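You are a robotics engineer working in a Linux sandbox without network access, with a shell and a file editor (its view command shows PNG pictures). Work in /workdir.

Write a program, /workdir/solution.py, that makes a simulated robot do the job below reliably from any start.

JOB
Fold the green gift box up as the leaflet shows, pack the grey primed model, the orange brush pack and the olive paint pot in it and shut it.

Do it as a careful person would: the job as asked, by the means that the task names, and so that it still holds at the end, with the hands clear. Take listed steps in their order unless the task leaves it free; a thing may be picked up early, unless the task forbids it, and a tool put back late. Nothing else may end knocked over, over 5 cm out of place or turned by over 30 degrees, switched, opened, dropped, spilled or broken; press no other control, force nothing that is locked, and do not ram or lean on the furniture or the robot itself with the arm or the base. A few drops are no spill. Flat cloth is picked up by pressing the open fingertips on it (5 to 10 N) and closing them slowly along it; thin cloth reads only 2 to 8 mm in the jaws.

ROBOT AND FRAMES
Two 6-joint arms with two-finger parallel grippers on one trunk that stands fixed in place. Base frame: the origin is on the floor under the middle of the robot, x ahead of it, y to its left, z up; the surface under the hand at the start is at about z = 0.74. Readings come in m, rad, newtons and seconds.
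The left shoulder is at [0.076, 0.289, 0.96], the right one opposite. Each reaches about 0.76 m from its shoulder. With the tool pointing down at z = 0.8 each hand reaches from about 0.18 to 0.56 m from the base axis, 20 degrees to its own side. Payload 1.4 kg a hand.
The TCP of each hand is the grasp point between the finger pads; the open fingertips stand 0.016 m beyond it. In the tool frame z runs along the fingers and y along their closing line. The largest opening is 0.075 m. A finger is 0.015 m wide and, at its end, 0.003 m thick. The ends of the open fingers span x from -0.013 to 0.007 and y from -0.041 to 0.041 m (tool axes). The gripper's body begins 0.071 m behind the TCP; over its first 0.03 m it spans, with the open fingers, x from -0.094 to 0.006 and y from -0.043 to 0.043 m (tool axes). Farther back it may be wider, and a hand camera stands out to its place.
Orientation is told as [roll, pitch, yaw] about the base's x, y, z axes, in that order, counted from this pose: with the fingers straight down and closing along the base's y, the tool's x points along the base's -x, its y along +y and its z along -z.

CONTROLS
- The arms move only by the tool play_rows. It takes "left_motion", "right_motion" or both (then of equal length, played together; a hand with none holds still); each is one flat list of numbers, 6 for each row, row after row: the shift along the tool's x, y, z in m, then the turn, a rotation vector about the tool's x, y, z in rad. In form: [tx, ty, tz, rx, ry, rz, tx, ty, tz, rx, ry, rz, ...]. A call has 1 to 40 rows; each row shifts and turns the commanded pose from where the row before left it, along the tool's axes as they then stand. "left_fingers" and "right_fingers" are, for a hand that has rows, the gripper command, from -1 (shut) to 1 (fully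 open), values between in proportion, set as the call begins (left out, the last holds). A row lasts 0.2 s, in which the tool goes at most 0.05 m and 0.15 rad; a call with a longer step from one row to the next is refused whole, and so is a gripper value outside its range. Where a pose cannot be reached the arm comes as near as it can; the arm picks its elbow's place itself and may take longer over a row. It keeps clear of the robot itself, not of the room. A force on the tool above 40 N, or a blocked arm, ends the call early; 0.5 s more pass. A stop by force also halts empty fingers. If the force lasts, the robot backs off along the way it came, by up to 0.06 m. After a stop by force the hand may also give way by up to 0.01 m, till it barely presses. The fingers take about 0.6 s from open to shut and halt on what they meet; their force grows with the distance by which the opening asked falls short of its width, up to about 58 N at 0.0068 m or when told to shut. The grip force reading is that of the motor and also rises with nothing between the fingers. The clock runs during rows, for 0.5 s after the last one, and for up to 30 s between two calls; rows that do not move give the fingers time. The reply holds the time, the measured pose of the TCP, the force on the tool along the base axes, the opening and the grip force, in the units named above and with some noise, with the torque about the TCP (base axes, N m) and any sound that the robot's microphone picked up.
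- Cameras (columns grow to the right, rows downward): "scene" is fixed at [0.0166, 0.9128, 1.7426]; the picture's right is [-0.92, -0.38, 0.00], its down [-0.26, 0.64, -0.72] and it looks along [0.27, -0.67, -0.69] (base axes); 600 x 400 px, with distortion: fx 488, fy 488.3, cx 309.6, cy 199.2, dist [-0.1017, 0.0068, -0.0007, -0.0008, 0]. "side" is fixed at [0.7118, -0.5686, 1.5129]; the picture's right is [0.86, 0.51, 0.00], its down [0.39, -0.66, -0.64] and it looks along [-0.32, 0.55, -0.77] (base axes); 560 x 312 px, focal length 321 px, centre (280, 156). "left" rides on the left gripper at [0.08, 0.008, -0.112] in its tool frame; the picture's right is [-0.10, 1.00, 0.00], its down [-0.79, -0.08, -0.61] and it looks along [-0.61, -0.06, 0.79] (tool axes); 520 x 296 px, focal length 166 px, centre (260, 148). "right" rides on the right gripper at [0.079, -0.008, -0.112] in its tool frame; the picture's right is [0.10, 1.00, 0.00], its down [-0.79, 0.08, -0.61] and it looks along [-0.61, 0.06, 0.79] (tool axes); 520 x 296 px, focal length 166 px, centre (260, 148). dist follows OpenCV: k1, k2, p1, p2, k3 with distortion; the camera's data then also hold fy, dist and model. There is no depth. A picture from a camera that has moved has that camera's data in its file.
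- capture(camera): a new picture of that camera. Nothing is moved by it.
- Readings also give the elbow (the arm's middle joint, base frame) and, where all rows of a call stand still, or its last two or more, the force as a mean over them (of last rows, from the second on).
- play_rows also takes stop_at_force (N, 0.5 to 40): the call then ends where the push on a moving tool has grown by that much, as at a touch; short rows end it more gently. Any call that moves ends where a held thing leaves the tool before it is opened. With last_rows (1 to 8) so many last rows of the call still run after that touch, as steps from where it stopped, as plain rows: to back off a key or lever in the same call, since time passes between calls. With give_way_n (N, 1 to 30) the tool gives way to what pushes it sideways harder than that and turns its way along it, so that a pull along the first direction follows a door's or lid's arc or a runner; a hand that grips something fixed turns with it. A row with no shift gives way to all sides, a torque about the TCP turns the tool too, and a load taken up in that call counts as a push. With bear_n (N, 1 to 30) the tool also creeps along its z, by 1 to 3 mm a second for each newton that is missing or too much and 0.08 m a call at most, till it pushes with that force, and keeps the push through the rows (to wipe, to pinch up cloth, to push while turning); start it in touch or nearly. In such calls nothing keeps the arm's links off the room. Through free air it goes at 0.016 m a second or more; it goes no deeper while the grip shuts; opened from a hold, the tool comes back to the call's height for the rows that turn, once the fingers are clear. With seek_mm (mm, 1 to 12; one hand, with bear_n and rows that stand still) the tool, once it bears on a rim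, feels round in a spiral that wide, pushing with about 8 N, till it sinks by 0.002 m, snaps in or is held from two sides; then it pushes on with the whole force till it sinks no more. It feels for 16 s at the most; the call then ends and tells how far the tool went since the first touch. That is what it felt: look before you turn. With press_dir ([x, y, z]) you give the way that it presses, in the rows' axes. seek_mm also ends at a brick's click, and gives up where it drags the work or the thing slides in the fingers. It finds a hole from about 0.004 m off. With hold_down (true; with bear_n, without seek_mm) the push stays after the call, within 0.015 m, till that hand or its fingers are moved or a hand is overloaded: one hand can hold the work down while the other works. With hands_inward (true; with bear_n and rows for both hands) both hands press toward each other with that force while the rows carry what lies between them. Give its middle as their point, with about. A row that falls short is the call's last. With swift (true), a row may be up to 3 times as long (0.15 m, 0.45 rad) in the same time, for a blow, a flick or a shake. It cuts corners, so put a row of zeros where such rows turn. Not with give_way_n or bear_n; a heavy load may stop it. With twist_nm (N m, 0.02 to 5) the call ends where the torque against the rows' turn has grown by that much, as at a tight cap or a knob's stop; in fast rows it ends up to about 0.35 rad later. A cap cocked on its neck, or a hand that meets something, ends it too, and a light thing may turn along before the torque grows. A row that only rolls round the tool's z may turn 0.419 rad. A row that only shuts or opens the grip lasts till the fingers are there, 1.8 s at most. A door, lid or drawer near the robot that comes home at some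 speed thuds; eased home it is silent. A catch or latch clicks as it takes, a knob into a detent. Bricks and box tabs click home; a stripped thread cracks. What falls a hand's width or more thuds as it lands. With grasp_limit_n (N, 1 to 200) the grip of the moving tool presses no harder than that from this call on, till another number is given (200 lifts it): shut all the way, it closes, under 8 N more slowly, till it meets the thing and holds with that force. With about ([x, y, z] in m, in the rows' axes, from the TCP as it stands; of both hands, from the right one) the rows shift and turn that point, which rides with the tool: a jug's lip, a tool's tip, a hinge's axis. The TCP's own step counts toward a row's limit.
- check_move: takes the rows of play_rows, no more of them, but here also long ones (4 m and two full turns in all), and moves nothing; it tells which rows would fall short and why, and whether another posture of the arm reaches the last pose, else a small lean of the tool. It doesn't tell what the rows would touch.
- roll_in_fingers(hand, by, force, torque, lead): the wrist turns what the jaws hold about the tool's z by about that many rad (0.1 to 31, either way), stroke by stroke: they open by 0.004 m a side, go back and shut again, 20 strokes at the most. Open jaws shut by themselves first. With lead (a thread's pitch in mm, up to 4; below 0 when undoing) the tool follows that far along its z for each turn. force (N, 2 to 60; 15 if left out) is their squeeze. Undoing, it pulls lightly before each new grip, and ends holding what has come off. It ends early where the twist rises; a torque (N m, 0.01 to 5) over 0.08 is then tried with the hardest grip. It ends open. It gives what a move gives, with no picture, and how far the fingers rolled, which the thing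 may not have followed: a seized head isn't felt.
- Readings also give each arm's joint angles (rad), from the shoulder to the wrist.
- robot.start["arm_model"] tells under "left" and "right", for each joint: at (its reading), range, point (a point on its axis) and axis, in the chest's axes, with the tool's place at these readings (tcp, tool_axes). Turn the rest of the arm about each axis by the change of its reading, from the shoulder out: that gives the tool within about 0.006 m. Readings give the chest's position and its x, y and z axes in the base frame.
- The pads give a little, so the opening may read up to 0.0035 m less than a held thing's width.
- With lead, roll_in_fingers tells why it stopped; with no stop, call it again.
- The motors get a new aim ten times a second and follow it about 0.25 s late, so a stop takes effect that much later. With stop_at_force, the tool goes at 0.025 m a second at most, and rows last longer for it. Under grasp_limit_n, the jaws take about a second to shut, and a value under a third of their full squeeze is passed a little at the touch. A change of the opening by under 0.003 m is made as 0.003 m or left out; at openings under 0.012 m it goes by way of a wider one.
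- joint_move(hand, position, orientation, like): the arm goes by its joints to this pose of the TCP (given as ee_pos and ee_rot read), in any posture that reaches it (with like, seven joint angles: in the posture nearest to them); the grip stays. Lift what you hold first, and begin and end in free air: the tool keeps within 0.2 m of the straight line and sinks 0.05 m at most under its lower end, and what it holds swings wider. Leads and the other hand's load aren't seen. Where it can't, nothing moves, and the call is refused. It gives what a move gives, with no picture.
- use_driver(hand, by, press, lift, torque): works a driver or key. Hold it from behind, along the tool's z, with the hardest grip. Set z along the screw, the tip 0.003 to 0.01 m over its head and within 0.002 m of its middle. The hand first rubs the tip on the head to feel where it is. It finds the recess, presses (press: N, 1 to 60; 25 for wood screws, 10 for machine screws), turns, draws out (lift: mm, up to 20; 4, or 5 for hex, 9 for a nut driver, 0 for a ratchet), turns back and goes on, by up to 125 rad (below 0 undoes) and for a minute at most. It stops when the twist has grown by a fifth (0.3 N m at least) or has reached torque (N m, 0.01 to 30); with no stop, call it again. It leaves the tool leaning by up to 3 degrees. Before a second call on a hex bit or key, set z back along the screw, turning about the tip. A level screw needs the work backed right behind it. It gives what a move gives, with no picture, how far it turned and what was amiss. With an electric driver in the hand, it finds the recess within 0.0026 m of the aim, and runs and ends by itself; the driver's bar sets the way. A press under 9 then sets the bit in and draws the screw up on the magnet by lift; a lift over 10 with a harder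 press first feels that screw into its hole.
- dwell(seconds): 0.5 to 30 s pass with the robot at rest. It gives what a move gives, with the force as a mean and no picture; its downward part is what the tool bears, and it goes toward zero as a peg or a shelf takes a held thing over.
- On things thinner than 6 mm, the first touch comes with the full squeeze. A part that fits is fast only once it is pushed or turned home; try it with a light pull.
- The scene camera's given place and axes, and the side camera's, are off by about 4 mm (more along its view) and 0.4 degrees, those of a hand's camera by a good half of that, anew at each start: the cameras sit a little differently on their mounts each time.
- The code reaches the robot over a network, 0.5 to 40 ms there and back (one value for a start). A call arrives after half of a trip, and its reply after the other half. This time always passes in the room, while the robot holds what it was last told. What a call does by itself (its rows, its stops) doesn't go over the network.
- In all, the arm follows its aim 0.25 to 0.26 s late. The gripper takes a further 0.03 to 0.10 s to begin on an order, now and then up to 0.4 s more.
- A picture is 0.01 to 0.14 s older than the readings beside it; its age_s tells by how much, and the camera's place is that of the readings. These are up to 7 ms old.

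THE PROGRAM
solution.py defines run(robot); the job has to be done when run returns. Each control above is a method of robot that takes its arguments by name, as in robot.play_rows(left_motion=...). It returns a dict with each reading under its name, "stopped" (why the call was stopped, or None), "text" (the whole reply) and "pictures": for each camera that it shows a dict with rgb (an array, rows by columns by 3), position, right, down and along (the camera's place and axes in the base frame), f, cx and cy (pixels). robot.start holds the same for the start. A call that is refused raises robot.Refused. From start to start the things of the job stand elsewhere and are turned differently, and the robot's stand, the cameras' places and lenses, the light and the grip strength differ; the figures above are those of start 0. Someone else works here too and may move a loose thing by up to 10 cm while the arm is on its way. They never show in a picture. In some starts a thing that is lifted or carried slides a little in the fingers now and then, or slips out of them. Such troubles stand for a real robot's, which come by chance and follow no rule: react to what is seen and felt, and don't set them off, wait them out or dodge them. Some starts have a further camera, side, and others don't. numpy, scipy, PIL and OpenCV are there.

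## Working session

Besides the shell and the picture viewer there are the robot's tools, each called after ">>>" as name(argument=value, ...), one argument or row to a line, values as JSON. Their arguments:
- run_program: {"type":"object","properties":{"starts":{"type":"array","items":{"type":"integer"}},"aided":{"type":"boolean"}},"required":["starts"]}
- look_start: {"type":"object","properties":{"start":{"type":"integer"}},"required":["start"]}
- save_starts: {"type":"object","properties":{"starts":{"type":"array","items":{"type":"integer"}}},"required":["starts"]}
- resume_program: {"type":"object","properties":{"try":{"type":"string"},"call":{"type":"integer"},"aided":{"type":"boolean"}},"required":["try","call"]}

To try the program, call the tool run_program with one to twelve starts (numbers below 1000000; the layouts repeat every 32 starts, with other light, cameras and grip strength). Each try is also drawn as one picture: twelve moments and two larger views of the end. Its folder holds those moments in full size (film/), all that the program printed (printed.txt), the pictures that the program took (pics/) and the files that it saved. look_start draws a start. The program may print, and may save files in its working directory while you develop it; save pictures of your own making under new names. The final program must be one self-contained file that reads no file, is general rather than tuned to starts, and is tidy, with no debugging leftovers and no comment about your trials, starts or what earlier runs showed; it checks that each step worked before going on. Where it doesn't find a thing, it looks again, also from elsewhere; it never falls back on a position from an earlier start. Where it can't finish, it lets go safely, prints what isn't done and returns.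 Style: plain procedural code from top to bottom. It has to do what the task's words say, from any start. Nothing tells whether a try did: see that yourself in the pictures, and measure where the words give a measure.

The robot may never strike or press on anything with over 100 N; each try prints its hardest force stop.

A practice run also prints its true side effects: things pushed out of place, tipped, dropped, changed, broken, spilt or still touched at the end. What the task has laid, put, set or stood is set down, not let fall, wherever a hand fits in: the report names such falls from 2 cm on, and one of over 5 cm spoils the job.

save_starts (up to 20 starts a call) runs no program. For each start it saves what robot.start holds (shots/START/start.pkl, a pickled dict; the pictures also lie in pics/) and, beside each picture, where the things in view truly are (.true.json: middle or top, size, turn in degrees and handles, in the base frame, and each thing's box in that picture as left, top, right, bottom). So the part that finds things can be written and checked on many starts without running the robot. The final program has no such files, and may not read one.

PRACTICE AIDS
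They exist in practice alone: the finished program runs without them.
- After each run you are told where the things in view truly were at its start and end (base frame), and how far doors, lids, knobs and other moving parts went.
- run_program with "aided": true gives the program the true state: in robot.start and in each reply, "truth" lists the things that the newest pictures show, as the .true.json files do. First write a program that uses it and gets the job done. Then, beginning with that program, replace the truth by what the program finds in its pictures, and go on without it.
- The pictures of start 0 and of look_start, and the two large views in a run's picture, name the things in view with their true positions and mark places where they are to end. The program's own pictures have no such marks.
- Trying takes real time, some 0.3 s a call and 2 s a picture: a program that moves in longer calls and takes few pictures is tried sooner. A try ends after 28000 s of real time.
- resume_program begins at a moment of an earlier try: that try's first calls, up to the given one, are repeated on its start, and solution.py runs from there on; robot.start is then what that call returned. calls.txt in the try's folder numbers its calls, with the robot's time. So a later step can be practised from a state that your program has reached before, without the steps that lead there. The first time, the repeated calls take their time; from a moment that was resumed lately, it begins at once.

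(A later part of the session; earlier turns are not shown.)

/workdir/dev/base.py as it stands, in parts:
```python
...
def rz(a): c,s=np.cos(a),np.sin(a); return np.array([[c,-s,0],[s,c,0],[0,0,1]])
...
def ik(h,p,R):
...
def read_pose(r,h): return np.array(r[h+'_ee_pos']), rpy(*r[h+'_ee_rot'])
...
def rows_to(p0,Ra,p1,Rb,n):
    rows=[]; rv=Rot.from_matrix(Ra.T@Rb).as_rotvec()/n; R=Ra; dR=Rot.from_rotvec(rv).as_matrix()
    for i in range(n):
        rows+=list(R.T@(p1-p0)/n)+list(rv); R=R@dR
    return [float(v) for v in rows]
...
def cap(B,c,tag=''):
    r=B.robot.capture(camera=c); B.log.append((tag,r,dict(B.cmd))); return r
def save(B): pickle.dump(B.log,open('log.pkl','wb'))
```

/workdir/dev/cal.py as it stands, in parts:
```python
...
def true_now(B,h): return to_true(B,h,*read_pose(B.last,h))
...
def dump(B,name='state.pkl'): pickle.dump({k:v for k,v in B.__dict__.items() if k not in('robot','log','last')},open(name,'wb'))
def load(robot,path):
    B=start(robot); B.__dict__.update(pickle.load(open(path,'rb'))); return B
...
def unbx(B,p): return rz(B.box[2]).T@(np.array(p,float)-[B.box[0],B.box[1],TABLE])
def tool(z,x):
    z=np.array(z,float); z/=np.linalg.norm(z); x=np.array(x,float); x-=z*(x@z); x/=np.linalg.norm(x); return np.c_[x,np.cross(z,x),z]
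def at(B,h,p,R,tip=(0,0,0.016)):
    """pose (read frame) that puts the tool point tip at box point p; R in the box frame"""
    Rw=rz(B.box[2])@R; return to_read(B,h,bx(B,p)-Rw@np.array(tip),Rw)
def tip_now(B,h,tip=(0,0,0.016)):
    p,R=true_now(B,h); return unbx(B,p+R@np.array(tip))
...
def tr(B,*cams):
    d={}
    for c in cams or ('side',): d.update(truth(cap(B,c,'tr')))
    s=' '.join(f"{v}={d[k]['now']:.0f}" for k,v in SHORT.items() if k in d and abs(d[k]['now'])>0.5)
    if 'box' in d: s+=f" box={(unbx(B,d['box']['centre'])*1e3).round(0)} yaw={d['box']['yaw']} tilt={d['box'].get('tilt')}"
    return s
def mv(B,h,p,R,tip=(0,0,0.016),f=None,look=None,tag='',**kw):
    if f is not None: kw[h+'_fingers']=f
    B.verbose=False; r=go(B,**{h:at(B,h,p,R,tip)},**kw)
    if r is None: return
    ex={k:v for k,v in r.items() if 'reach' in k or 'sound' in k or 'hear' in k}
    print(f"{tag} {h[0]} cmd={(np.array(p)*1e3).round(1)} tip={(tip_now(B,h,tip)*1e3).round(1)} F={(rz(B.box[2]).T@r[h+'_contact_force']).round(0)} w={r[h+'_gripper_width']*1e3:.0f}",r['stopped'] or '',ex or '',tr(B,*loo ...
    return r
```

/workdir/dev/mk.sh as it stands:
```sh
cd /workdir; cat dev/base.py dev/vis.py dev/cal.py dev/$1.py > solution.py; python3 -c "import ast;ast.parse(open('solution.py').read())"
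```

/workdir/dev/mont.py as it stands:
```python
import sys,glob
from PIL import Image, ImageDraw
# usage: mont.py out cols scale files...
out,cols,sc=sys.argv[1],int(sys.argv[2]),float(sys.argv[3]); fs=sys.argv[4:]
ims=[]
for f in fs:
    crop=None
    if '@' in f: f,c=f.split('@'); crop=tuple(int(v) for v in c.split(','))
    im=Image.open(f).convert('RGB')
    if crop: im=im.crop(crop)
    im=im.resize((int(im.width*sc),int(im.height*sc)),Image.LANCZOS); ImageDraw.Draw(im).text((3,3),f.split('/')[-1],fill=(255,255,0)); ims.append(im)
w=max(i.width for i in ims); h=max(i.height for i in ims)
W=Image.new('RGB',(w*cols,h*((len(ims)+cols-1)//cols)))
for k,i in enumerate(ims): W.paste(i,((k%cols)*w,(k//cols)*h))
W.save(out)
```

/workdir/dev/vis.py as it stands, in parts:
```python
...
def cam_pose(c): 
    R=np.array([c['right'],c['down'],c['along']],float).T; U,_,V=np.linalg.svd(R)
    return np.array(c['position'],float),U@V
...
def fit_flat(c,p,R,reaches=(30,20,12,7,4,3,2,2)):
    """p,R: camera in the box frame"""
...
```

```bash
cd /workdir; ls runs/006_start22/pics | grep left.png | tr '\n' ' '; cat > dev/e4.py <<'E'
def run(robot):
    B=load(robot,'/workdir/runs/005_start22/state.pkl')
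    Rr=tool((0.15,0.3,-1),(-1,-0.6,0))
    mv(B,'right',(0,0,0.04),Rr,f=-1)
    for z in (0.004,-0.01,-0.02,-0.03): mv(B,'right',(0,0,z),Rr,still=1)
    a=np.radians(55); Rl=tool((0.2,-np.sin(a),-np.cos(a)),(-1,-0.2,0)); T=(-0.002,0.0385,0.016)
    mv(B,'left',(0,0.325,0.04),Rl,T)
    for z in (0.003,-0.006): mv(B,'left',(0,0.325,z),Rl,T,still=1)
    for y in (0.306,0.300,0.294,0.285): mv(B,'left',(0,y,-0.006),Rl,T,v=0.003,look=('left','scene'))
    for y,z in ((0.285,0.0),(0.285,0.006),(0.283,0.012),(0.27,0.025),(0.255,0.03)): mv(B,'left',(0,y,z),Rl,T,v=0.003,look=('left','scene'))
    mv(B,'left',(0,0.32,0.03),Rl,T,v=0.01,look=('left','scene'))
    for i in range(2): robot.dwell(seconds=5); print(tr(B,'left','scene'))
    dump(B)
E
sh dev/mk.sh e4
```

```text
043_left.png 046_left.png 049_left.png 052_left.png 055_left.png 058_left.png 061_left.png 064_left.png 068_left.png 072_left.png 
```

>>> resume_program(
  try="005_start22",
  call=24,
  aided=true,
)

```text
start 22: the program ran to its end; ended at 69 s after 44 calls; force stops 0; side effects: gift is still touched; picture: runs/007_start22/film.png
truly, at the start (base frame, m): green gift box middle [0.38, 0.076, 0.741], turned 2.0 degrees; grey primed model middle [0.477, -0.145, 0.757], turned -62.0 degrees; green gift box inside top [0.38, 0.078, 0.743], turned 2.0 degrees; orange brush pack middle [0.321, -0.212, 0.75], turned 0.0 degrees; olive paint pot middle [0.309, -0.15, 0.756], turned -64.0 degrees; green gift box left side middle [0.264, 0.073, 0.741], turned to 0.0 degrees (shut 90.0, open 0.0); green gift box left back ear middle [0.261, 0.173, 0.741], turned to 0.0 degrees (shut 90.0, open 0.0); green gift box back wall middle [0.377, 0.177, 0.741], turned to -0.0 degrees (shut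 90.0, open 0.0); green gift box inner wall middle [0.384, -0.081, 0.741], turned to -0.0 degrees (shut 90.0, open 0.0); green gift box wall top middle [0.383, -0.053, 0.741], turned to -0.0 degrees (shut 90.0, open 0.0); green gift box left front ear middle [0.267, -0.03, 0.741], turned to -0.0 degrees (shut 90.0, open 0.0); green gift box front wall middle [0.383, -0.025, 0.741], turned to -0.0 degrees (shut 90.0, open 0.0); green gift box left lid wing middle [0.268, 0.273, 0.741], turned to 0.0 degrees (shut 90.0, open 0.0); green gift box lid middle [0.374, 0.273, 0.741], turned to 0.0 degrees (shut 90.0, open 0.0); green gift box right side middle [0.496, 0.079, 0.741], turned to 0.0 degrees (shut 90.0, open 0.0); green gift box right back ear middle [0.493, 0.18, 0.741], turned to 0.0 degrees (shut 90.0, open 0.0)
truly, at the end (base frame, m): green gift box middle [0.381, 0.077, 0.741], turned 2.0 degrees; grey primed model middle [0.477, -0.145, 0.757], turned -62.0 degrees; green gift box inside top [0.381, 0.079, 0.743], turned 2.0 degrees; orange brush pack middle [0.321, -0.212, 0.75], turned 0.0 degrees; olive paint pot middle [0.309, -0.15, 0.756], turned -64.0 degrees; green gift box lid flap middle [0.373, 0.366, 0.741], turned to -0.0 degrees (shut 90.0, open 0.0); green gift box front wall middle [0.384, -0.024, 0.741], turned to -0.0 degrees (shut 90.0, open 0.0); green gift box back wall middle [0.378, 0.179, 0.741], turned to 0.0 degrees (shut 90.0, open 0.0); green gift box right side middle [0.497, 0.081, 0.741], turned to 0.0 degrees (shut 90.0, open 0.0); green gift box left side middle [0.265, 0.074, 0.741], turned to 0.0 degrees (shut 90.0, open 0.0); green gift box wall top middle [0.384, -0.052, 0.742], turned to -0.0 degrees (shut 90.0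, open 0.0); green gift box lid middle [0.375, 0.275, 0.742], turned to -0.0 degrees (shut 90.0, open 0.0); green gift box inner wall middle [0.385, -0.079, 0.742], turned to -0.0 degrees (shut 90.0, open 0.0); green gift box right front ear middle [0.5, -0.022, 0.742], turned to -0.0 degrees (shut 90.0, open 0.0); green gift box left front ear middle [0.268, -0.028, 0.742], turned to -0.0 degrees (shut 90.0, open 0.0); green gift box right back ear middle [0.494, 0.181, 0.741], turned to 0.0 degrees (shut 90.0, open 0.0)
truly, parts that move: green gift box left side turns from 90 (shut) to 0 (open) degrees: 0 at the start, 0 to 0 on the way, 0 at the end; green gift box left back ear turns from 90 (shut) to 0 (open) degrees: 0 at the start, 0 to 0 on the way, 0 at the end; green gift box back wall turns from 90 (shut) to 0 (open) degrees: -0 at the start, -0 to -0 on the way, 0 at the end; green gift box inner wall turns from 90 (shut) to 0 (open) degrees: -0 at the start, -0 to -0 on the way, -0 at the end; green gift box wall top turns from 90 (shut) to 0 (open) degrees: -0 at the start, -0 to -0 on the way, -0 at the end; green gift box left front ear turns from 90 (shut) to 0 (open) degrees: -0 at the start, -0 to -0 on the way, -0 at the end; green gift box front wall turns from 90 (shut) to 0 (open) degrees: -0 at the start, -0 to -0 on the way, -0 at the end; green gift box left lid wing turns from 90 (shut) to 0 (open) degrees: 0 at the start, 0 to 0 on the way, 0 at the end
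 r cmd=[ 0.  0. 40.] tip=[ 0.9 -2.3 40.5] F=[-4. -5.  1.] w=0   
 r cmd=[0. 0. 4.] tip=[ 1.7 -2.1  3.9] F=[ 1. -1.  1.] w=0   
 r cmd=[  0.   0. -10.] tip=[ 1.9 -1.2  2.9] F=[-2. -2.  4.] w=0   
 r cmd=[  0.   0. -20.] tip=[ 1.8 -0.9  2. ] F=[-3. -3. 10.] w=0   
 r cmd=[  0.   0. -30.] tip=[ 1.6 -0.9  1.3] F=[-5. -6. 13.] w=0   
 l cmd=[  0. 325.  40.] tip=[ -1.3 323.   40.9] F=[-3. -2.  1.] w=75   
 l cmd=[  0. 325.   3.] tip=[ -0.1 324.9   5.7] F=[-0. -1.  0.] w=75   
 l cmd=[  0. 325.  -6.] tip=[  0.9 325.7  -0.6] F=[-0.  1.  3.] w=75   
 l cmd=[  0. 306.  -6.] tip=[  2.2 316.8  -0.5] F=[-1.  3.  4.] w=75    box=[-2. 13.  1.] yaw=2.0 tilt=0
 l cmd=[  0. 300.  -6.] tip=[  4.7 313.2  -0.2] F=[-1.  5.  5.] w=75    box=[-2. 13.  1.] yaw=2.0 tilt=0
 l cmd=[  0. 294.  -6.] tip=[  8.9 312.9   0.2] F=[1. 7. 5.] w=75    box=[-2. 13.  1.] yaw=2.0 tilt=0
 l cmd=[  0. 285.  -6.] tip=[ 15.4 312.4   0.4] F=[-0.  8.  7.] w=75    box=[-2. 13.  1.] yaw=2.0 tilt=0
 l cmd=[  0. 285.   0.] tip=[ 14.2 312.2   0.5] F=[0. 9. 3.] w=75    box=[-2. 13.  1.] yaw=2.0 tilt=0
 l cmd=[  0. 285.   6.] tip=[ 10.9 312.2   0.8] F=[0. 7. 1.] w=75    box=[-2. 13.  1.] yaw=2.0 tilt=0
 l cmd=[  0. 283.  12.] tip=[ 11.4 311.8   0.9] F=[ 1.  7. -0.] w=75    box=[-2. 13.  1.] yaw=2.0 tilt=0
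 l cmd=[  0. 270.  25.] tip=[ -0.2 270.8  22.4] F=[ 1.  3. -3.] w=75    box=[-2. 13.  1.] yaw=2.0 tilt=0
 l cmd=[  0. 255.  30.] tip=[ -0.3 256.5  28.6] F=[ 2.  4. -2.] w=75    box=[-2. 13.  1.] yaw=2.0 tilt=0
 l cmd=[  0. 320.  30.] tip=[ -0.  318.5  32.4] F=[-2. -3.  0.] w=75    box=[-1. 13.  1.] yaw=2.0 tilt=0
 box=[-1. 13.  1.] yaw=2.0 tilt=0
 box=[-1. 13.  1.] yaw=2.0 tilt=0
```

```bash
cd /workdir; P=runs/007_start22/pics; ls $P | grep left.png | tr '\n' ' '; F=($(ls $P/*left.png)); C=@230,70,390,190; python3 dev/mont.py tmp/a.png 3 4 ${F[0]}$C ${F[3]}$C ${F[6]}$C; python3 - <<'E'
from PIL import Image
im=Image.open('/workdir/tmp/a.png'); im.point(lambda v:int(255*(v/255)**0.6)).save('/workdir/tmp/a.png')
E
```

```text
043_left.png 046_left.png 049_left.png 052_left.png 055_left.png 058_left.png 061_left.png 064_left.png 067_left.png 070_left.png 074_left.png 078_left.png 
```

View /workdir/tmp/a.png

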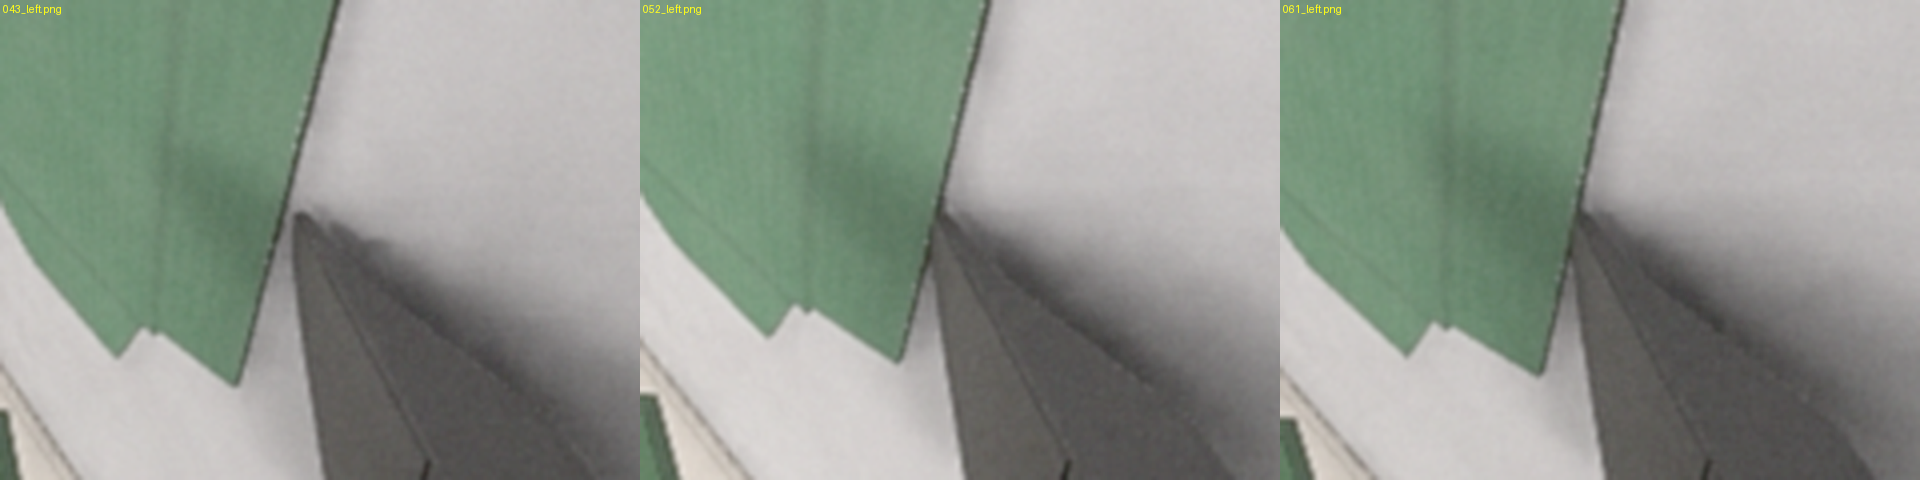

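```bash
cd /workdir; cat > dev/e4.py <<'E'
def run(robot):
    B=load(robot,'/workdir/runs/005_start22/state.pkl')
    Rr=tool((0.15,0.3,-1),(-1,-0.6,0))
    mv(B,'right',(0,0,0.04),Rr,f=-1)
    mv(B,'right',(0,0,-0.03),Rr,v=0.01)
    for deg in (0,20,35):
        print('lean',deg)
        a=np.radians(deg); Rl=tool((0.0,-np.sin(a),-np.cos(a)),(-1,0,0)); T=(-0.002,0.0375,0.016)
        mv(B,'left',(0,0.32,0.04),Rl,T)
        mv(B,'left',(0,0.318,-0.004),Rl,T,still=1,v=0.01)
        mv(B,'left',(0,0.29,-0.004),Rl,T,v=0.004)
        for y,z in ((0.29,0.002),(0.29,0.008),(0.288,0.014),(0.285,0.02),(0.265,0.025)): mv(B,'left',(0,y,z),Rl,T,v=0.002,look=('left','scene'))
        mv(B,'left',(0,0.32,0.03),Rl,T,v=0.01,look=('left','scene'))
        s=tr(B,'left','scene')
        if 'FL' in s or 'LID' in s: break
    for i in range(2): robot.dwell(seconds=5); print(tr(B,'left','scene'))
    dump(B)
E
sh dev/mk.sh e4
```

```text
(no output)
```

>>> resume_program(
  try="005_start22",
  call=24,
  aided=true,
)

```text
start 22: the program ran to its end; ended at 94 s after 77 calls; force stops 0; side effects: gift is still touched; picture: runs/008_start22/film.png
truly, at the start (base frame, m): green gift box middle [0.38, 0.076, 0.741], turned 2.0 degrees; grey primed model middle [0.477, -0.145, 0.757], turned -62.0 degrees; green gift box inside top [0.38, 0.078, 0.743], turned 2.0 degrees; orange brush pack middle [0.321, -0.212, 0.75], turned 0.0 degrees; olive paint pot middle [0.309, -0.15, 0.756], turned -64.0 degrees; green gift box left side middle [0.264, 0.073, 0.741], turned to 0.0 degrees (shut 90.0, open 0.0); green gift box left back ear middle [0.261, 0.173, 0.741], turned to 0.0 degrees (shut 90.0, open 0.0); green gift box back wall middle [0.377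, 0.177, 0.741], turned to -0.0 degrees (shut 90.0, open 0.0); green gift box inner wall middle [0.384, -0.081, 0.741], turned to -0.0 degrees (shut 90.0, open 0.0); green gift box wall top middle [0.383, -0.053, 0.741], turned to -0.0 degrees (shut 90.0, open 0.0); green gift box left front ear middle [0.267, -0.03, 0.741], turned to -0.0 degrees (shut 90.0, open 0.0); green gift box front wall middle [0.383, -0.025, 0.741], turned to -0.0 degrees (shut 90.0, open 0.0); green gift box left lid wing middle [0.268, 0.273, 0.741], turned to 0.0 degrees (shut 90.0, open 0.0); green gift box lid middle [0.374, 0.273, 0.741], turned to 0.0 degrees (shut 90.0, open 0.0); green gift box right side middle [0.496, 0.079, 0.741], turned to 0.0 degrees (shut 90.0, open 0.0); green gift box right back ear middle [0.493, 0.18, 0.741], turned to 0.0 degrees (shut 90.0, open 0.0)
truly, at the end (base frame, m): green gift box middle [0.383, 0.077, 0.741], turned 1.0 degrees; grey primed model middle [0.477, -0.145, 0.757], turned -62.0 degrees; green gift box inside top [0.383, 0.078, 0.743], turned 1.0 degrees; orange brush pack middle [0.321, -0.212, 0.75], turned 0.0 degrees; olive paint pot middle [0.309, -0.15, 0.756], turned -64.0 degrees; green gift box lid flap middle [0.379, 0.365, 0.742], turned to -0.0 degrees (shut 90.0, open 0.0); green gift box front wall middle [0.385, -0.025, 0.742], turned to 0.0 degrees (shut 90.0, open 0.0); green gift box back wall middle [0.382, 0.178, 0.742], turned to 0.0 degrees (shut 90.0, open 0.0); green gift box right side middle [0.499, 0.078, 0.742], turned to 0.0 degrees (shut 90.0, open 0.0); green gift box left side middle [0.267, 0.075, 0.742], turned to 0.0 degrees (shut 90.0, open 0.0); green gift box lid middle [0.38, 0.274, 0.742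], turned to -0.0 degrees (shut 90.0, open 0.0); green gift box wall top middle [0.385, -0.053, 0.742], turned to 0.0 degrees (shut 90.0, open 0.0); green gift box left lid wing middle [0.275, 0.275, 0.742], turned to 0.0 degrees (shut 90.0, open 0.0); green gift box right front ear middle [0.501, -0.024, 0.742], turned to 0.0 degrees (shut 90.0, open 0.0); green gift box inner wall middle [0.386, -0.08, 0.742], turned to 0.0 degrees (shut 90.0, open 0.0); green gift box left front ear middle [0.269, -0.028, 0.742], turned to 0.0 degrees (shut 90.0, open 0.0)
truly, parts that move: green gift box left side turns from 90 (shut) to 0 (open) degrees: 0 at the start, 0 to 0 on the way, 0 at the end; green gift box left back ear turns from 90 (shut) to 0 (open) degrees: 0 at the start, 0 to 0 on the way, 0 at the end; green gift box back wall turns from 90 (shut) to 0 (open) degrees: -0 at the start, -0 to 2.6 on the way, 0 at the end; green gift box inner wall turns from 90 (shut) to 0 (open) degrees: -0 at the start, -0 to -0 on the way, 0 at the end; green gift box wall top turns from 90 (shut) to 0 (open) degrees: -0 at the start, -0 to -0 on the way, 0 at the end; green gift box left front ear turns from 90 (shut) to 0 (open) degrees: -0 at the start, -0 to -0 on the way, 0 at the end; green gift box front wall turns from 90 (shut) to 0 (open) degrees: -0 at the start, -0 to -0 on the way, 0 at the end; green gift box left lid wing turns from 90 (shut) to 0 (open) degrees: 0 at the start, 0 to 0 on the way, 0 at the end
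75   
 l cmd=[  0. 290.  -4.] tip=[  2.3 293.    1.6] F=[2. 1. 3.] w=75   
 l cmd=[  0. 290.   2.] tip=[ -0.3 291.6   1.9] F=[-2. -0.  1.] w=75    box=[-1. 14.  1.] yaw=2.0 tilt=0
 l cmd=[  0. 290.   8.] tip=[ -1.  291.5   6.8] F=[0. 0. 0.] w=75    box=[-1. 14.  1.] yaw=2.0 tilt=0
 l cmd=[  0. 288.  14.] tip=[ -1.7 290.6  11.7] F=[-0.  1.  0.] w=75    box=[-1. 14.  1.] yaw=2.0 tilt=0
 l cmd=[  0. 285.  20.] tip=[ -1.7 287.4  18.5] F=[1. 0. 1.] w=75    box=[-1. 14.  1.] yaw=2.0 tilt=0
 l cmd=[  0. 265.  25.] tip=[ -0.5 267.   23.8] F=[ 0.  1. -1.] w=75    box=[-1. 14.  1.] yaw=2.0 tilt=0
 l cmd=[  0. 320.  30.] tip=[ -0.6 319.2  29.6] F=[-0. -1.  0.] w=75    box=[-1. 15.  1.] yaw=2.0 tilt=0
lean 20
 l cmd=[  0. 320.  40.] tip=[  0.2 320.   40.5] F=[ 4.  1. -1.] w=75   
 l cmd=[  0. 318.  -4.] tip=[  0.6 319.3  -1. ] F=[0. 0. 1.] w=75   
 l cmd=[  0. 290.  -4.] tip=[  1.6 311.9  -1.3] F=[-0.  5.  2.] w=75   
 l cmd=[  0. 290.   2.] tip=[  1.5 311.8  -0.4] F=[ 1.  6. -1.] w=75    box=[-1. 15.  1.] yaw=2.0 tilt=0
 l cmd=[  0. 290.   8.] tip=[  1.3 311.9   5.1] F=[-0.  5. -1.] w=75   BW=1 LID=1 box=[-1. 15.  1.] yaw=2.0 tilt=0
 l cmd=[  0. 288.  14.] tip=[  1.6 311.3  12.1] F=[-1.  5. -1.] w=75   BW=2 LID=2 box=[-1. 15.  1.] yaw=2.0 tilt=0
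 l cmd=[  0. 285.  20.] tip=[  1.5 310.7  18.1] F=[-1.  6. -1.] w=75   BW=2 LID=3 box=[-1. 15.  1.] yaw=2.0 tilt=0
 l cmd=[  0. 265.  25.] tip=[  7.1 305.8  24.6] F=[ 1. 11.  0.] w=75   BW=3 LID=5 box=[ 1. 12.  1.] yaw=1.0 tilt=0
 l cmd=[  0. 320.  30.] tip=[ -0.2 320.8  31.9] F=[-3. -2.  1.] w=75    box=[ 1. 12.  1.] yaw=1.0 tilt=0
lean 35
 l cmd=[  0. 320.  40.] tip=[ -0.6 319.1  41.5] F=[-3. -3.  0.] w=75   
 l cmd=[  0. 318.  -4.] tip=[ -0.6 318.7  -0.7] F=[0. 0. 3.] w=75   
 l cmd=[  0. 290.  -4.] tip=[  6.9 309.2  -0.2] F=[1. 6. 5.] w=75   
 l cmd=[  0. 290.   2.] tip=[  5.6 309.1  -0.2] F=[0. 5. 0.] w=75    box=[ 1. 12.  1.] yaw=1.0 tilt=0
 l cmd=[  0. 290.   8.] tip=[  0.6 297.2   6.6] F=[0. 1. 1.] w=75    box=[ 1. 12.  1.] yaw=1.0 tilt=0
 l cmd=[  0. 288.  14.] tip=[ -0.6 289.   12.1] F=[ 0.  1. -0.] w=75    box=[ 1. 12.  1.] yaw=1.0 tilt=0
 l cmd=[  0. 285.  20.] tip=[ -1.6 285.3  18.7] F=[ 1.  0. -1.] w=75    box=[ 1. 12.  1.] yaw=1.0 tilt=0
 l cmd=[  0. 265.  25.] tip=[ -1.2 267.3  23.5] F=[ 1.  1. -0.] w=75    box=[ 1. 12.  1.] yaw=1.0 tilt=0
 l cmd=[  0. 320.  30.] tip=[  0.2 319.3  32. ] F=[-4. -3.  2.] w=75    box=[ 1. 12.  1.] yaw=1.0 tilt=0
 box=[ 1. 12.  1.] yaw=1.0 tilt=0
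 box=[ 1. 13.  1.] yaw=1.0 tilt=0
```

```bash
cd /workdir; cat >> dev/cal.py <<'E'
def path(B,h,W,tip=(0,0,0.016),v=0.004,w=0.1,still=0,look=None,tag='',f=None,**kw):
    """W: list of (p,R) in the box frame, played in as few calls as may be"""
    rows=[]; cur=B.cmd[h]
    for p,R in W:
        nxt=at(B,h,p,R,tip)
        if ik(h,*nxt)[1]<0.01: print('UNREACHABLE',tag,p,ik(h,*nxt)[0]); break
        n=max(1,int(np.ceil(np.linalg.norm(nxt[0]-cur[0])/v)),int(np.ceil(Rot.from_matrix(cur[1].T@nxt[1]).magnitude()/w)))
        rows+=rows_to(*cur,*nxt,n); cur=nxt
    rows+=[0.0]*6*still; B.cmd[h]=cur
    if f is not None: kw[h+'_fingers']=f
    for i in range(0,len(rows),240): r=B.robot.play_rows(**{h+'_motion':rows[i:i+240]},**kw); B.last=r
    ex={k:v for k,v in r.items() if 'reach' in k or 'sound' in k or 'hear' in k}
    print(f"{tag} {h[0]} cmd={(np.array(p)*1e3).round()} tip={(tip_now(B,h,tip)*1e3).round(1)} F={(rz(B.box[2]).T@r[h+'_contact_force']).round(0)} w={r[h+'_gripper_width']*1e3:.0f}",r['stopped'] or '',ex or '',tr(B,*look) if look else '')
    return r
E
cat > dev/e5.py <<'E'
def run(robot):
    B=load(robot,'/workdir/runs/005_start22/state.pkl')
    Rr=tool((0.0,0.4,-1),(-1,-0.3,0))
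    mv(B,'right',(0.055,-0.03,0.04),Rr,f=-1)
    mv(B,'right',(0.055,-0.03,-0.025),Rr,v=0.01)
    a=np.radians(15); Rl=tool((np.sin(a),0,-np.cos(a)),(0,1,0)); T=(-0.002,0.0375*np.sign(-Rl[0,1]),0.016)
    L=('left','right')
    mv(B,'left',(-0.147,0.04,0.08),Rl,T)
    mv(B,'left',(-0.147,0.04,-0.004),Rl,T,still=1,v=0.01)
    mv(B,'left',(-0.122,0.04,-0.003),Rl,T,v=0.004)
    def arc(deg,r): d=np.radians(deg); return (-0.0914-r*np.cos(d),0.04,r*np.sin(d))
    for p in ((-0.122,0.04,0.006),(-0.122,0.04,0.014),(-0.12,0.04,0.022),(-0.112,0.04,0.03),(-0.1,0.04,0.035),(-0.092,0.04,0.035)): path(B,'left',[(p,Rl)],T,v=0.002,look=L)
    path(B,'left',[((-0.145,0.04,0.02),Rl)],T,v=0.01,look=L)
    robot.dwell(seconds=5); print(tr(B,*L))
    for d in (110,130,150):
        path(B,'left',[(arc(30,0.05),Rl),(arc(60,0.04),Rl),(arc(90,0.035),Rl),(arc(d,0.035),Rl)],T,v=0.006,look=L)
        path(B,'left',[(arc(90,0.035),Rl),((-0.145,0.04,0.02),Rl)],T,v=0.01,look=L)
        robot.dwell(seconds=5); print(tr(B,*L))
    robot.dwell(seconds=30); print(tr(B,*L))
    dump(B)
E
sh dev/mk.sh e5
```

```text
(no output)
```

>>> resume_program(
  try="005_start22",
  call=24,
  aided=true,
)

```text
start 22: the program ran to its end; ended at 128 s after 59 calls; force stops 0; side effects: gift is still touched; picture: runs/009_start22/film.png
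truly, at the start (base frame, m): green gift box middle [0.38, 0.076, 0.741], turned 2.0 degrees; grey primed model middle [0.477, -0.145, 0.757], turned -62.0 degrees; green gift box inside top [0.38, 0.078, 0.743], turned 2.0 degrees; orange brush pack middle [0.321, -0.212, 0.75], turned 0.0 degrees; olive paint pot middle [0.309, -0.15, 0.756], turned -64.0 degrees; green gift box left side middle [0.264, 0.073, 0.741], turned to 0.0 degrees (shut 90.0, open 0.0); green gift box left back ear middle [0.261, 0.173, 0.741], turned to 0.0 degrees (shut 90.0, open 0.0); green gift box back wall middle [0.377, 0.177, 0.741], turned to -0.0 degrees (shut 90.0, open 0.0); green gift box inner wall middle [0.384, -0.081, 0.741], turned to -0.0 degrees (shut 90.0, open 0.0); green gift box wall top middle [0.383, -0.053, 0.741], turned to -0.0 degrees (shut 90.0, open 0.0); green gift box left front ear middle [0.267, -0.03, 0.741], turned to -0.0 degrees (shut 90.0, open 0.0); green gift box front wall middle [0.383, -0.025, 0.741], turned to -0.0 degrees (shut 90.0, open 0.0); green gift box left lid wing middle [0.268, 0.273, 0.741], turned to 0.0 degrees (shut 90.0, open 0.0); green gift box lid middle [0.374, 0.273, 0.741], turned to 0.0 degrees (shut 90.0, open 0.0); green gift box right side middle [0.496, 0.079, 0.741], turned to 0.0 degrees (shut 90.0, open 0.0); green gift box right back ear middle [0.493, 0.18, 0.741], turned to 0.0 degrees (shut 90.0, open 0.0)
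truly, at the end (base frame, m): green gift box middle [0.382, 0.079, 0.741], turned 1.0 degrees; grey primed model middle [0.477, -0.145, 0.757], turned -62.0 degrees; green gift box inside top [0.382, 0.081, 0.743], turned 1.0 degrees; orange brush pack middle [0.321, -0.212, 0.75], turned 0.0 degrees; olive paint pot middle [0.309, -0.15, 0.756], turned -64.0 degrees; green gift box left side middle [0.265, 0.077, 0.742], turned to 0.0 degrees (shut 90.0, open 0.0); green gift box right side middle [0.498, 0.082, 0.741], turned to 0.0 degrees (shut 90.0, open 0.0); green gift box left back ear middle [0.263, 0.178, 0.742], turned to 0.0 degrees (shut 90.0, open 0.0); green gift box front wall middle [0.384, -0.022, 0.741], turned to 0.0 degrees (shut 90.0, open 0.0); green gift box right front ear middle [0.5, -0.021, 0.742], turned to 0.0 degrees (shut 90.0, open 0.0); green gift box wall top middle [0.384, -0.05, 0.742], turned to -0.0 degrees (shut 90.0, open 0.0); green gift box inner wall middle [0.385, -0.077, 0.742], turned to -0.0 degrees (shut 90.0, open 0.0); green gift box back wall middle [0.379, 0.181, 0.741], turned to 0.0 degrees (shut 90.0, open 0.0); green gift box left front ear middle [0.268, -0.026, 0.742], turned to -0.0 degrees (shut 90.0, open 0.0); green gift box right back ear middle [0.495, 0.183, 0.742], turned to 0.0 degrees (shut 90.0, open 0.0); green gift box left lid wing middle [0.272, 0.277, 0.742], turned to -0.0 degrees (shut 90.0, open 0.0)
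truly, parts that move: green gift box left side turns from 90 (shut) to 0 (open) degrees: 0 at the start, 0 to 0.1 on the way, 0 at the end; green gift box left back ear turns from 90 (shut) to 0 (open) degrees: 0 at the start, 0 to 0 on the way, 0 at the end; green gift box back wall turns from 90 (shut) to 0 (open) degrees: -0 at the start, -0 to -0 on the way, 0 at the end; green gift box inner wall turns from 90 (shut) to 0 (open) degrees: -0 at the start, -0 to -0 on the way, -0 at the end; green gift box wall top turns from 90 (shut) to 0 (open) degrees: -0 at the start, -0 to -0 on the way, -0 at the end; green gift box left front ear turns from 90 (shut) to 0 (open) degrees: -0 at the start, -0 to -0 on the way, -0 at the end; green gift box front wall turns from 90 (shut) to 0 (open) degrees: -0 at the start, -0 to -0 on the way, 0 at the end; green gift box left lid wing turns from 90 (shut) to 0 (open) degrees: 0 at the start, 0 to 0 on the way, -0 at the end
 r cmd=[ 55. -30.  40.] tip=[ 56.6 -31.7  40.2] F=[ 6.  4. -1.] w=0   
 r cmd=[ 55. -30. -25.] tip=[ 57.3 -27.9   0.1] F=[-3. -5.  7.] w=0   
 l cmd=[-147.   40.   80.] tip=[-146.2   41.6   79.7] F=[-1.  3. -0.] w=75   
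 l cmd=[-147.   40.   -4.] tip=[-147.4   39.1   -2.8] F=[1. 0. 1.] w=75   
 l cmd=[-122.   40.   -3.] tip=[-140.4   39.2   -4.9] F=[-5. -0.  1.] w=75   
 l cmd=[-122.   40.    6.] tip=[-140.5   41.7   -1. ] F=[-2.  0. -4.] w=75    box=[-2. 13.  1.] yaw=2.0 tilt=0
 l cmd=[-122.   40.   14.] tip=[-124.4   40.    12.4] F=[-0. -0. -2.] w=75    box=[-1. 15.  1.] yaw=1.0 tilt=0
 l cmd=[-120.   40.   22.] tip=[-121.7   39.4   20.2] F=[ 1. -3. -2.] w=75    box=[-1. 15.  1.] yaw=1.0 tilt=0
 l cmd=[-112.   40.   30.] tip=[-114.7   40.2   27.8] F=[-1. -0. -1.] w=75    box=[-1. 15.  1.] yaw=1.0 tilt=0
 l cmd=[-100.   40.   35.] tip=[-100.3   41.6   34.5] F=[-1.  1.  1.] w=75    box=[-1. 15.  1.] yaw=1.0 tilt=0
 l cmd=[-92.  40.  35.] tip=[-91.9  39.1  35.1] F=[-1.  0.  0.] w=75    box=[-1. 15.  1.] yaw=1.0 tilt=0
 l cmd=[-145.   40.   20.] tip=[-145.6   41.8   19. ] F=[0. 1. 0.] w=75    box=[-1. 15.  1.] yaw=1.0 tilt=0
 box=[-1. 15.  1.] yaw=1.0 tilt=0
 l cmd=[-79.  40.  33.] tip=[-79.4  40.3  34.1] F=[-2.  0. -0.] w=75    box=[-1. 15.  1.] yaw=1.0 tilt=0
 l cmd=[-145.   40.   20.] tip=[-145.4   41.4   17.3] F=[ 2. -1. -0.] w=75    box=[-1. 15.  1.] yaw=1.0 tilt=0
 box=[-1. 15.  1.] yaw=1.0 tilt=0
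 l cmd=[-69.  40.  27.] tip=[-69.4  40.8  26.4] F=[-3.  1.  1.] w=75    box=[-1. 15.  1.] yaw=1.0 tilt=0
 l cmd=[-145.   40.   20.] tip=[-144.9   40.3   18.4] F=[ 1.  0. -0.] w=75    box=[-1. 15.  1.] yaw=1.0 tilt=0
 box=[-1. 15.  1.] yaw=1.0 tilt=0
 l cmd=[-61.  40.  17.] tip=[-62.2  41.3  18.8] F=[-1.  1.  0.] w=75    box=[-1. 15.  1.] yaw=1.0 tilt=0
 l cmd=[-145.   40.   20.] tip=[-145.9   40.9   19. ] F=[0. 1. 1.] w=75    box=[-1. 15.  1.] yaw=1.0 tilt=0
 box=[-0. 15.  1.] yaw=1.0 tilt=0
 box=[-0. 15.  1.] yaw=1.0 tilt=0
```

```bash
cd /workdir; P=runs/009_start22/pics; F=($(ls $P/*left.png)); G=($(ls $P/*right.png)); python3 dev/mont.py tmp/a.png 2 1.5 ${F[0]} ${G[0]}
```

```text
(no output)
```

View /workdir/tmp/a.png

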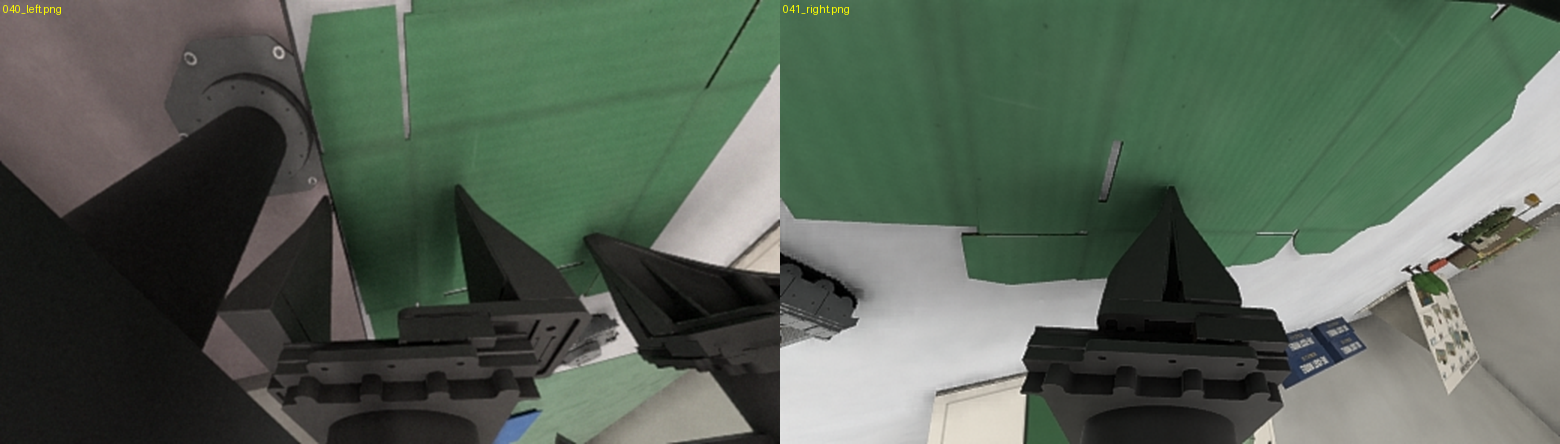

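```bash
cd /workdir; cat >> dev/cal.py <<'E'
def relocate(B,h):
    """flat blank seen from hand h where it stands"""
    c=cap(B,h,'loc')['pictures'][h]; p,R=read_pose(B.last,h); pc,Rc=cam_pose(c); mp,mR=R.T@(pc-p),R.T@Rc
    p,R=true_now(B,h); pc=p+R@(mp+B.mount[h][:3]); Rc=R@Rot.from_rotvec(B.mount[h][3:]).as_matrix()@mR
    f=fit_flat(c,unbx(B,pc),rz(B.box[2]).T@Rc); M=Rc@f['R'].T; yaw=np.arctan2(M[1,0]-M[0,1],M[0,0]+M[1,1]); o=pc-rz(yaw)@f['p']
    print('relocate',f['n'],(unbx(B,o)*1e3).round(1),np.degrees(yaw-B.box[2]).round(1)); B.box=np.r_[o[:2],yaw]
E
python3 - <<'E'
s=open('/workdir/dev/e5.py').read()
s=s.replace("    Rr=tool(","""    Rd=tool((0,0,-1),(-1,0,0))
    mv(B,'left',(0,0.03,0.04),Rd); mv(B,'left',(0,0.03,-0.012),Rd,v=0.01)
    path(B,'left',[((0.035,0.0,-0.012),Rd)],v=0.005); path(B,'left',[((0.03,0.0,0.003),Rd),((0.0,0.03,0.09),Rd)],v=0.02,still=2,look=('side',))
    relocate(B,'left'); mv(B,'left',(-0.12,0.08,0.09),Rd); dump(B,'s1.pkl')
    Rr=tool(""")
s=s.replace("-0.025),Rr","-0.035),Rr")
open('/workdir/dev/e5.py','w').write(s)
E
sh dev/mk.sh e5
```

```text
(no output)
```

>>> resume_program(
  try="005_start22",
  call=24,
  aided=true,
)

```text
start 22: the program ran to its end; ended at 138 s after 66 calls; force stops 0; side effects: gift is still touched; picture: runs/010_start22/film.png
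truly, at the start (base frame, m): green gift box middle [0.38, 0.076, 0.741], turned 2.0 degrees; grey primed model middle [0.477, -0.145, 0.757], turned -62.0 degrees; green gift box inside top [0.38, 0.078, 0.743], turned 2.0 degrees; orange brush pack middle [0.321, -0.212, 0.75], turned 0.0 degrees; olive paint pot middle [0.309, -0.15, 0.756], turned -64.0 degrees; green gift box left side middle [0.264, 0.073, 0.741], turned to 0.0 degrees (shut 90.0, open 0.0); green gift box left back ear middle [0.261, 0.173, 0.741], turned to 0.0 degrees (shut 90.0, open 0.0); green gift box back wall middle [0.377, 0.177, 0.741], turned to -0.0 degrees (shut 90.0, open 0.0); green gift box inner wall middle [0.384, -0.081, 0.741], turned to -0.0 degrees (shut 90.0, open 0.0); green gift box wall top middle [0.383, -0.053, 0.741], turned to -0.0 degrees (shut 90.0, open 0.0); green gift box left front ear middle [0.267, -0.03, 0.741], turned to -0.0 degrees (shut 90.0, open 0.0); green gift box front wall middle [0.383, -0.025, 0.741], turned to -0.0 degrees (shut 90.0, open 0.0); green gift box left lid wing middle [0.268, 0.273, 0.741], turned to 0.0 degrees (shut 90.0, open 0.0); green gift box lid middle [0.374, 0.273, 0.741], turned to 0.0 degrees (shut 90.0, open 0.0); green gift box right side middle [0.496, 0.079, 0.741], turned to 0.0 degrees (shut 90.0, open 0.0); green gift box right back ear middle [0.493, 0.18, 0.741], turned to 0.0 degrees (shut 90.0, open 0.0)
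truly, at the end (base frame, m): green gift box middle [0.4, 0.067, 0.741], turned 1.0 degrees; grey primed model middle [0.479, -0.148, 0.757], turned -64.0 degrees; green gift box inside top [0.4, 0.068, 0.743], turned 1.0 degrees; orange brush pack middle [0.321, -0.212, 0.75], turned 0.0 degrees; green gift box left side middle [0.284, 0.064, 0.741], turned to -0.0 degrees (shut 90.0, open 0.0); green gift box right side middle [0.516, 0.069, 0.742], turned to 0.0 degrees (shut 90.0, open 0.0); green gift box left back ear middle [0.282, 0.165, 0.742], turned to 0.0 degrees (shut 90.0, open 0.0); green gift box front wall middle [0.403, -0.035, 0.742], turned to 0.1 degrees (shut 90.0, open 0.0); green gift box right front ear middle [0.519, -0.033, 0.742], turned to -0.0 degrees (shut 90.0, open 0.0); green gift box wall top middle [0.403, -0.063, 0.742], turned to 0.0 degrees (shut 90.0, open 0.0); green gift box inner wall middle [0.404, -0.09, 0.742], turned to 0.0 degrees (shut 90.0, open 0.0); green gift box back wall middle [0.398, 0.168, 0.741], turned to 0.0 degrees (shut 90.0, open 0.0); green gift box left front ear middle [0.287, -0.039, 0.741], turned to -0.0 degrees (shut 90.0, open 0.0); green gift box right back ear middle [0.514, 0.17, 0.742], turned to 0.0 degrees (shut 90.0, open 0.0); green gift box left lid wing middle [0.29, 0.264, 0.742], turned to 0.0 degrees (shut 90.0, open 0.0); green gift box lid middle [0.395, 0.264, 0.741], turned to -0.0 degrees (shut 90.0, open 0.0)
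truly, parts that move: green gift box left side turns from 90 (shut) to 0 (open) degrees: 0 at the start, 0 to 0 on the way, -0 at the end; green gift box left back ear turns from 90 (shut) to 0 (open) degrees: 0 at the start, 0 to 0 on the way, 0 at the end; green gift box back wall turns from 90 (shut) to 0 (open) degrees: -0 at the start, -0 to -0 on the way, 0 at the end; green gift box inner wall turns from 90 (shut) to 0 (open) degrees: -0 at the start, -0 to -0 on the way, 0 at the end; green gift box wall top turns from 90 (shut) to 0 (open) degrees: -0 at the start, -0 to -0 on the way, 0 at the end; green gift box left front ear turns from 90 (shut) to 0 (open) degrees: -0 at the start, -0 to -0 on the way, -0 at the end; green gift box front wall turns from 90 (shut) to 0 (open) degrees: -0 at the start, -0 to 0.1 on the way, 0.1 at the end; green gift box left lid wing turns from 90 (shut) to 0 (open) degrees: 0 at the start, 0 to 0 on the way, 0 at the end
 l cmd=[ 0. 30. 40.] tip=[-1.4 31.8 40.3] F=[-4.  2.  1.] w=75   
 l cmd=[  0.  30. -12.] tip=[ 0.9 29.5  1.5] F=[0. 1. 7.] w=75   
 l cmd=[ 35.   0. -12.] tip=[22.9  6.7  2. ] F=[-4.  4.  5.] w=75   
 l cmd=[ 0. 30. 90.] tip=[-1.5 26.9 86.8] F=[1. 0. 0.] w=75    box=[13. -3.  2.] yaw=2.0 tilt=0
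relocate 150 [ 16.7 -13.4  -0. ] 0.7
 l cmd=[-120.   80.   90.] tip=[-118.6   79.5   85.4] F=[ 4. -2. -0.] w=75   
 r cmd=[ 55. -30.  40.] tip=[ 56.6 -31.4  44.1] F=[-8. -5. -0.] w=0   
 r cmd=[ 55. -30. -35.] tip=[ 57.  -27.5  -1. ] F=[-2. -3. 10.] w=0   
 l cmd=[-147.   40.   80.] tip=[-146.8   38.6   78.8] F=[ 3. -2. -1.] w=75   
 l cmd=[-147.   40.   -4.] tip=[-147.9   39.1    0.8] F=[-2.  1.  7.] w=75   
 l cmd=[-122.   40.   -3.] tip=[-144.4   38.9    0.2] F=[-6. -0.  6.] w=75   
 l cmd=[-122.   40.    6.] tip=[-135.1   42.9    2. ] F=[-2. -0. -2.] w=75    box=[ 0. 15.  1.] yaw=1.0 tilt=0
 l cmd=[-122.   40.   14.] tip=[-125.2   39.2   12. ] F=[ 1. -1. -0.] w=75    box=[ 1. 16.  1.] yaw=1.0 tilt=0
 l cmd=[-120.   40.   22.] tip=[-122.9   39.9   20.4] F=[-0. -1. -0.] w=75    box=[ 1. 16.  1.] yaw=1.0 tilt=0
 l cmd=[-112.   40.   30.] tip=[-115.4   39.7   26.9] F=[-0.  0. -1.] w=75    box=[ 1. 16.  1.] yaw=1.0 tilt=0
 l cmd=[-100.   40.   35.] tip=[-101.6   38.9   34.5] F=[-1. -1.  1.] w=75    box=[ 1. 16.  1.] yaw=1.0 tilt=0
 l cmd=[-92.  40.  35.] tip=[-93.1  38.8  34.7] F=[-1. -0. -0.] w=75    box=[ 1. 16.  1.] yaw=1.0 tilt=0
 l cmd=[-145.   40.   20.] tip=[-144.8   41.5   19.6] F=[ 1. -1. -0.] w=75    box=[ 1. 16.  1.] yaw=1.0 tilt=0
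 box=[ 1. 16.  1.] yaw=1.0 tilt=0
 l cmd=[-79.  40.  33.] tip=[-80.3  39.9  33.5] F=[-2.  1. -1.] w=75    box=[ 1. 16.  1.] yaw=1.0 tilt=0
 l cmd=[-145.   40.   20.] tip=[-144.3   40.1   18.8] F=[ 1. -1. -1.] w=75    box=[ 1. 16.  1.] yaw=1.0 tilt=0
 box=[ 1. 16.  1.] yaw=1.0 tilt=0
 l cmd=[-69.  40.  27.] tip=[-71.3  38.3  26.7] F=[-1.  1.  2.] w=75    box=[ 1. 16.  1.] yaw=1.0 tilt=0
 l cmd=[-145.   40.   20.] tip=[-146.1   40.8   20.2] F=[ 3. -4. -2.] w=75    box=[ 1. 16.  1.] yaw=1.0 tilt=0
 box=[ 1. 16.  1.] yaw=1.0 tilt=0
 l cmd=[-61.  40.  17.] tip=[-62.6  39.   19.3] F=[-3.  2.  2.] w=75    box=[ 1. 16.  1.] yaw=1.0 tilt=0
 l cmd=[-145.   40.   20.] tip=[-145.    41.    18.8] F=[ 1. -0. -0.] w=75    box=[ 1. 16.  1.] yaw=1.0 tilt=0
 box=[ 1. 16.  1.] yaw=1.0 tilt=0
 box=[ 1. 17.  1.] yaw=1.0 tilt=0
```

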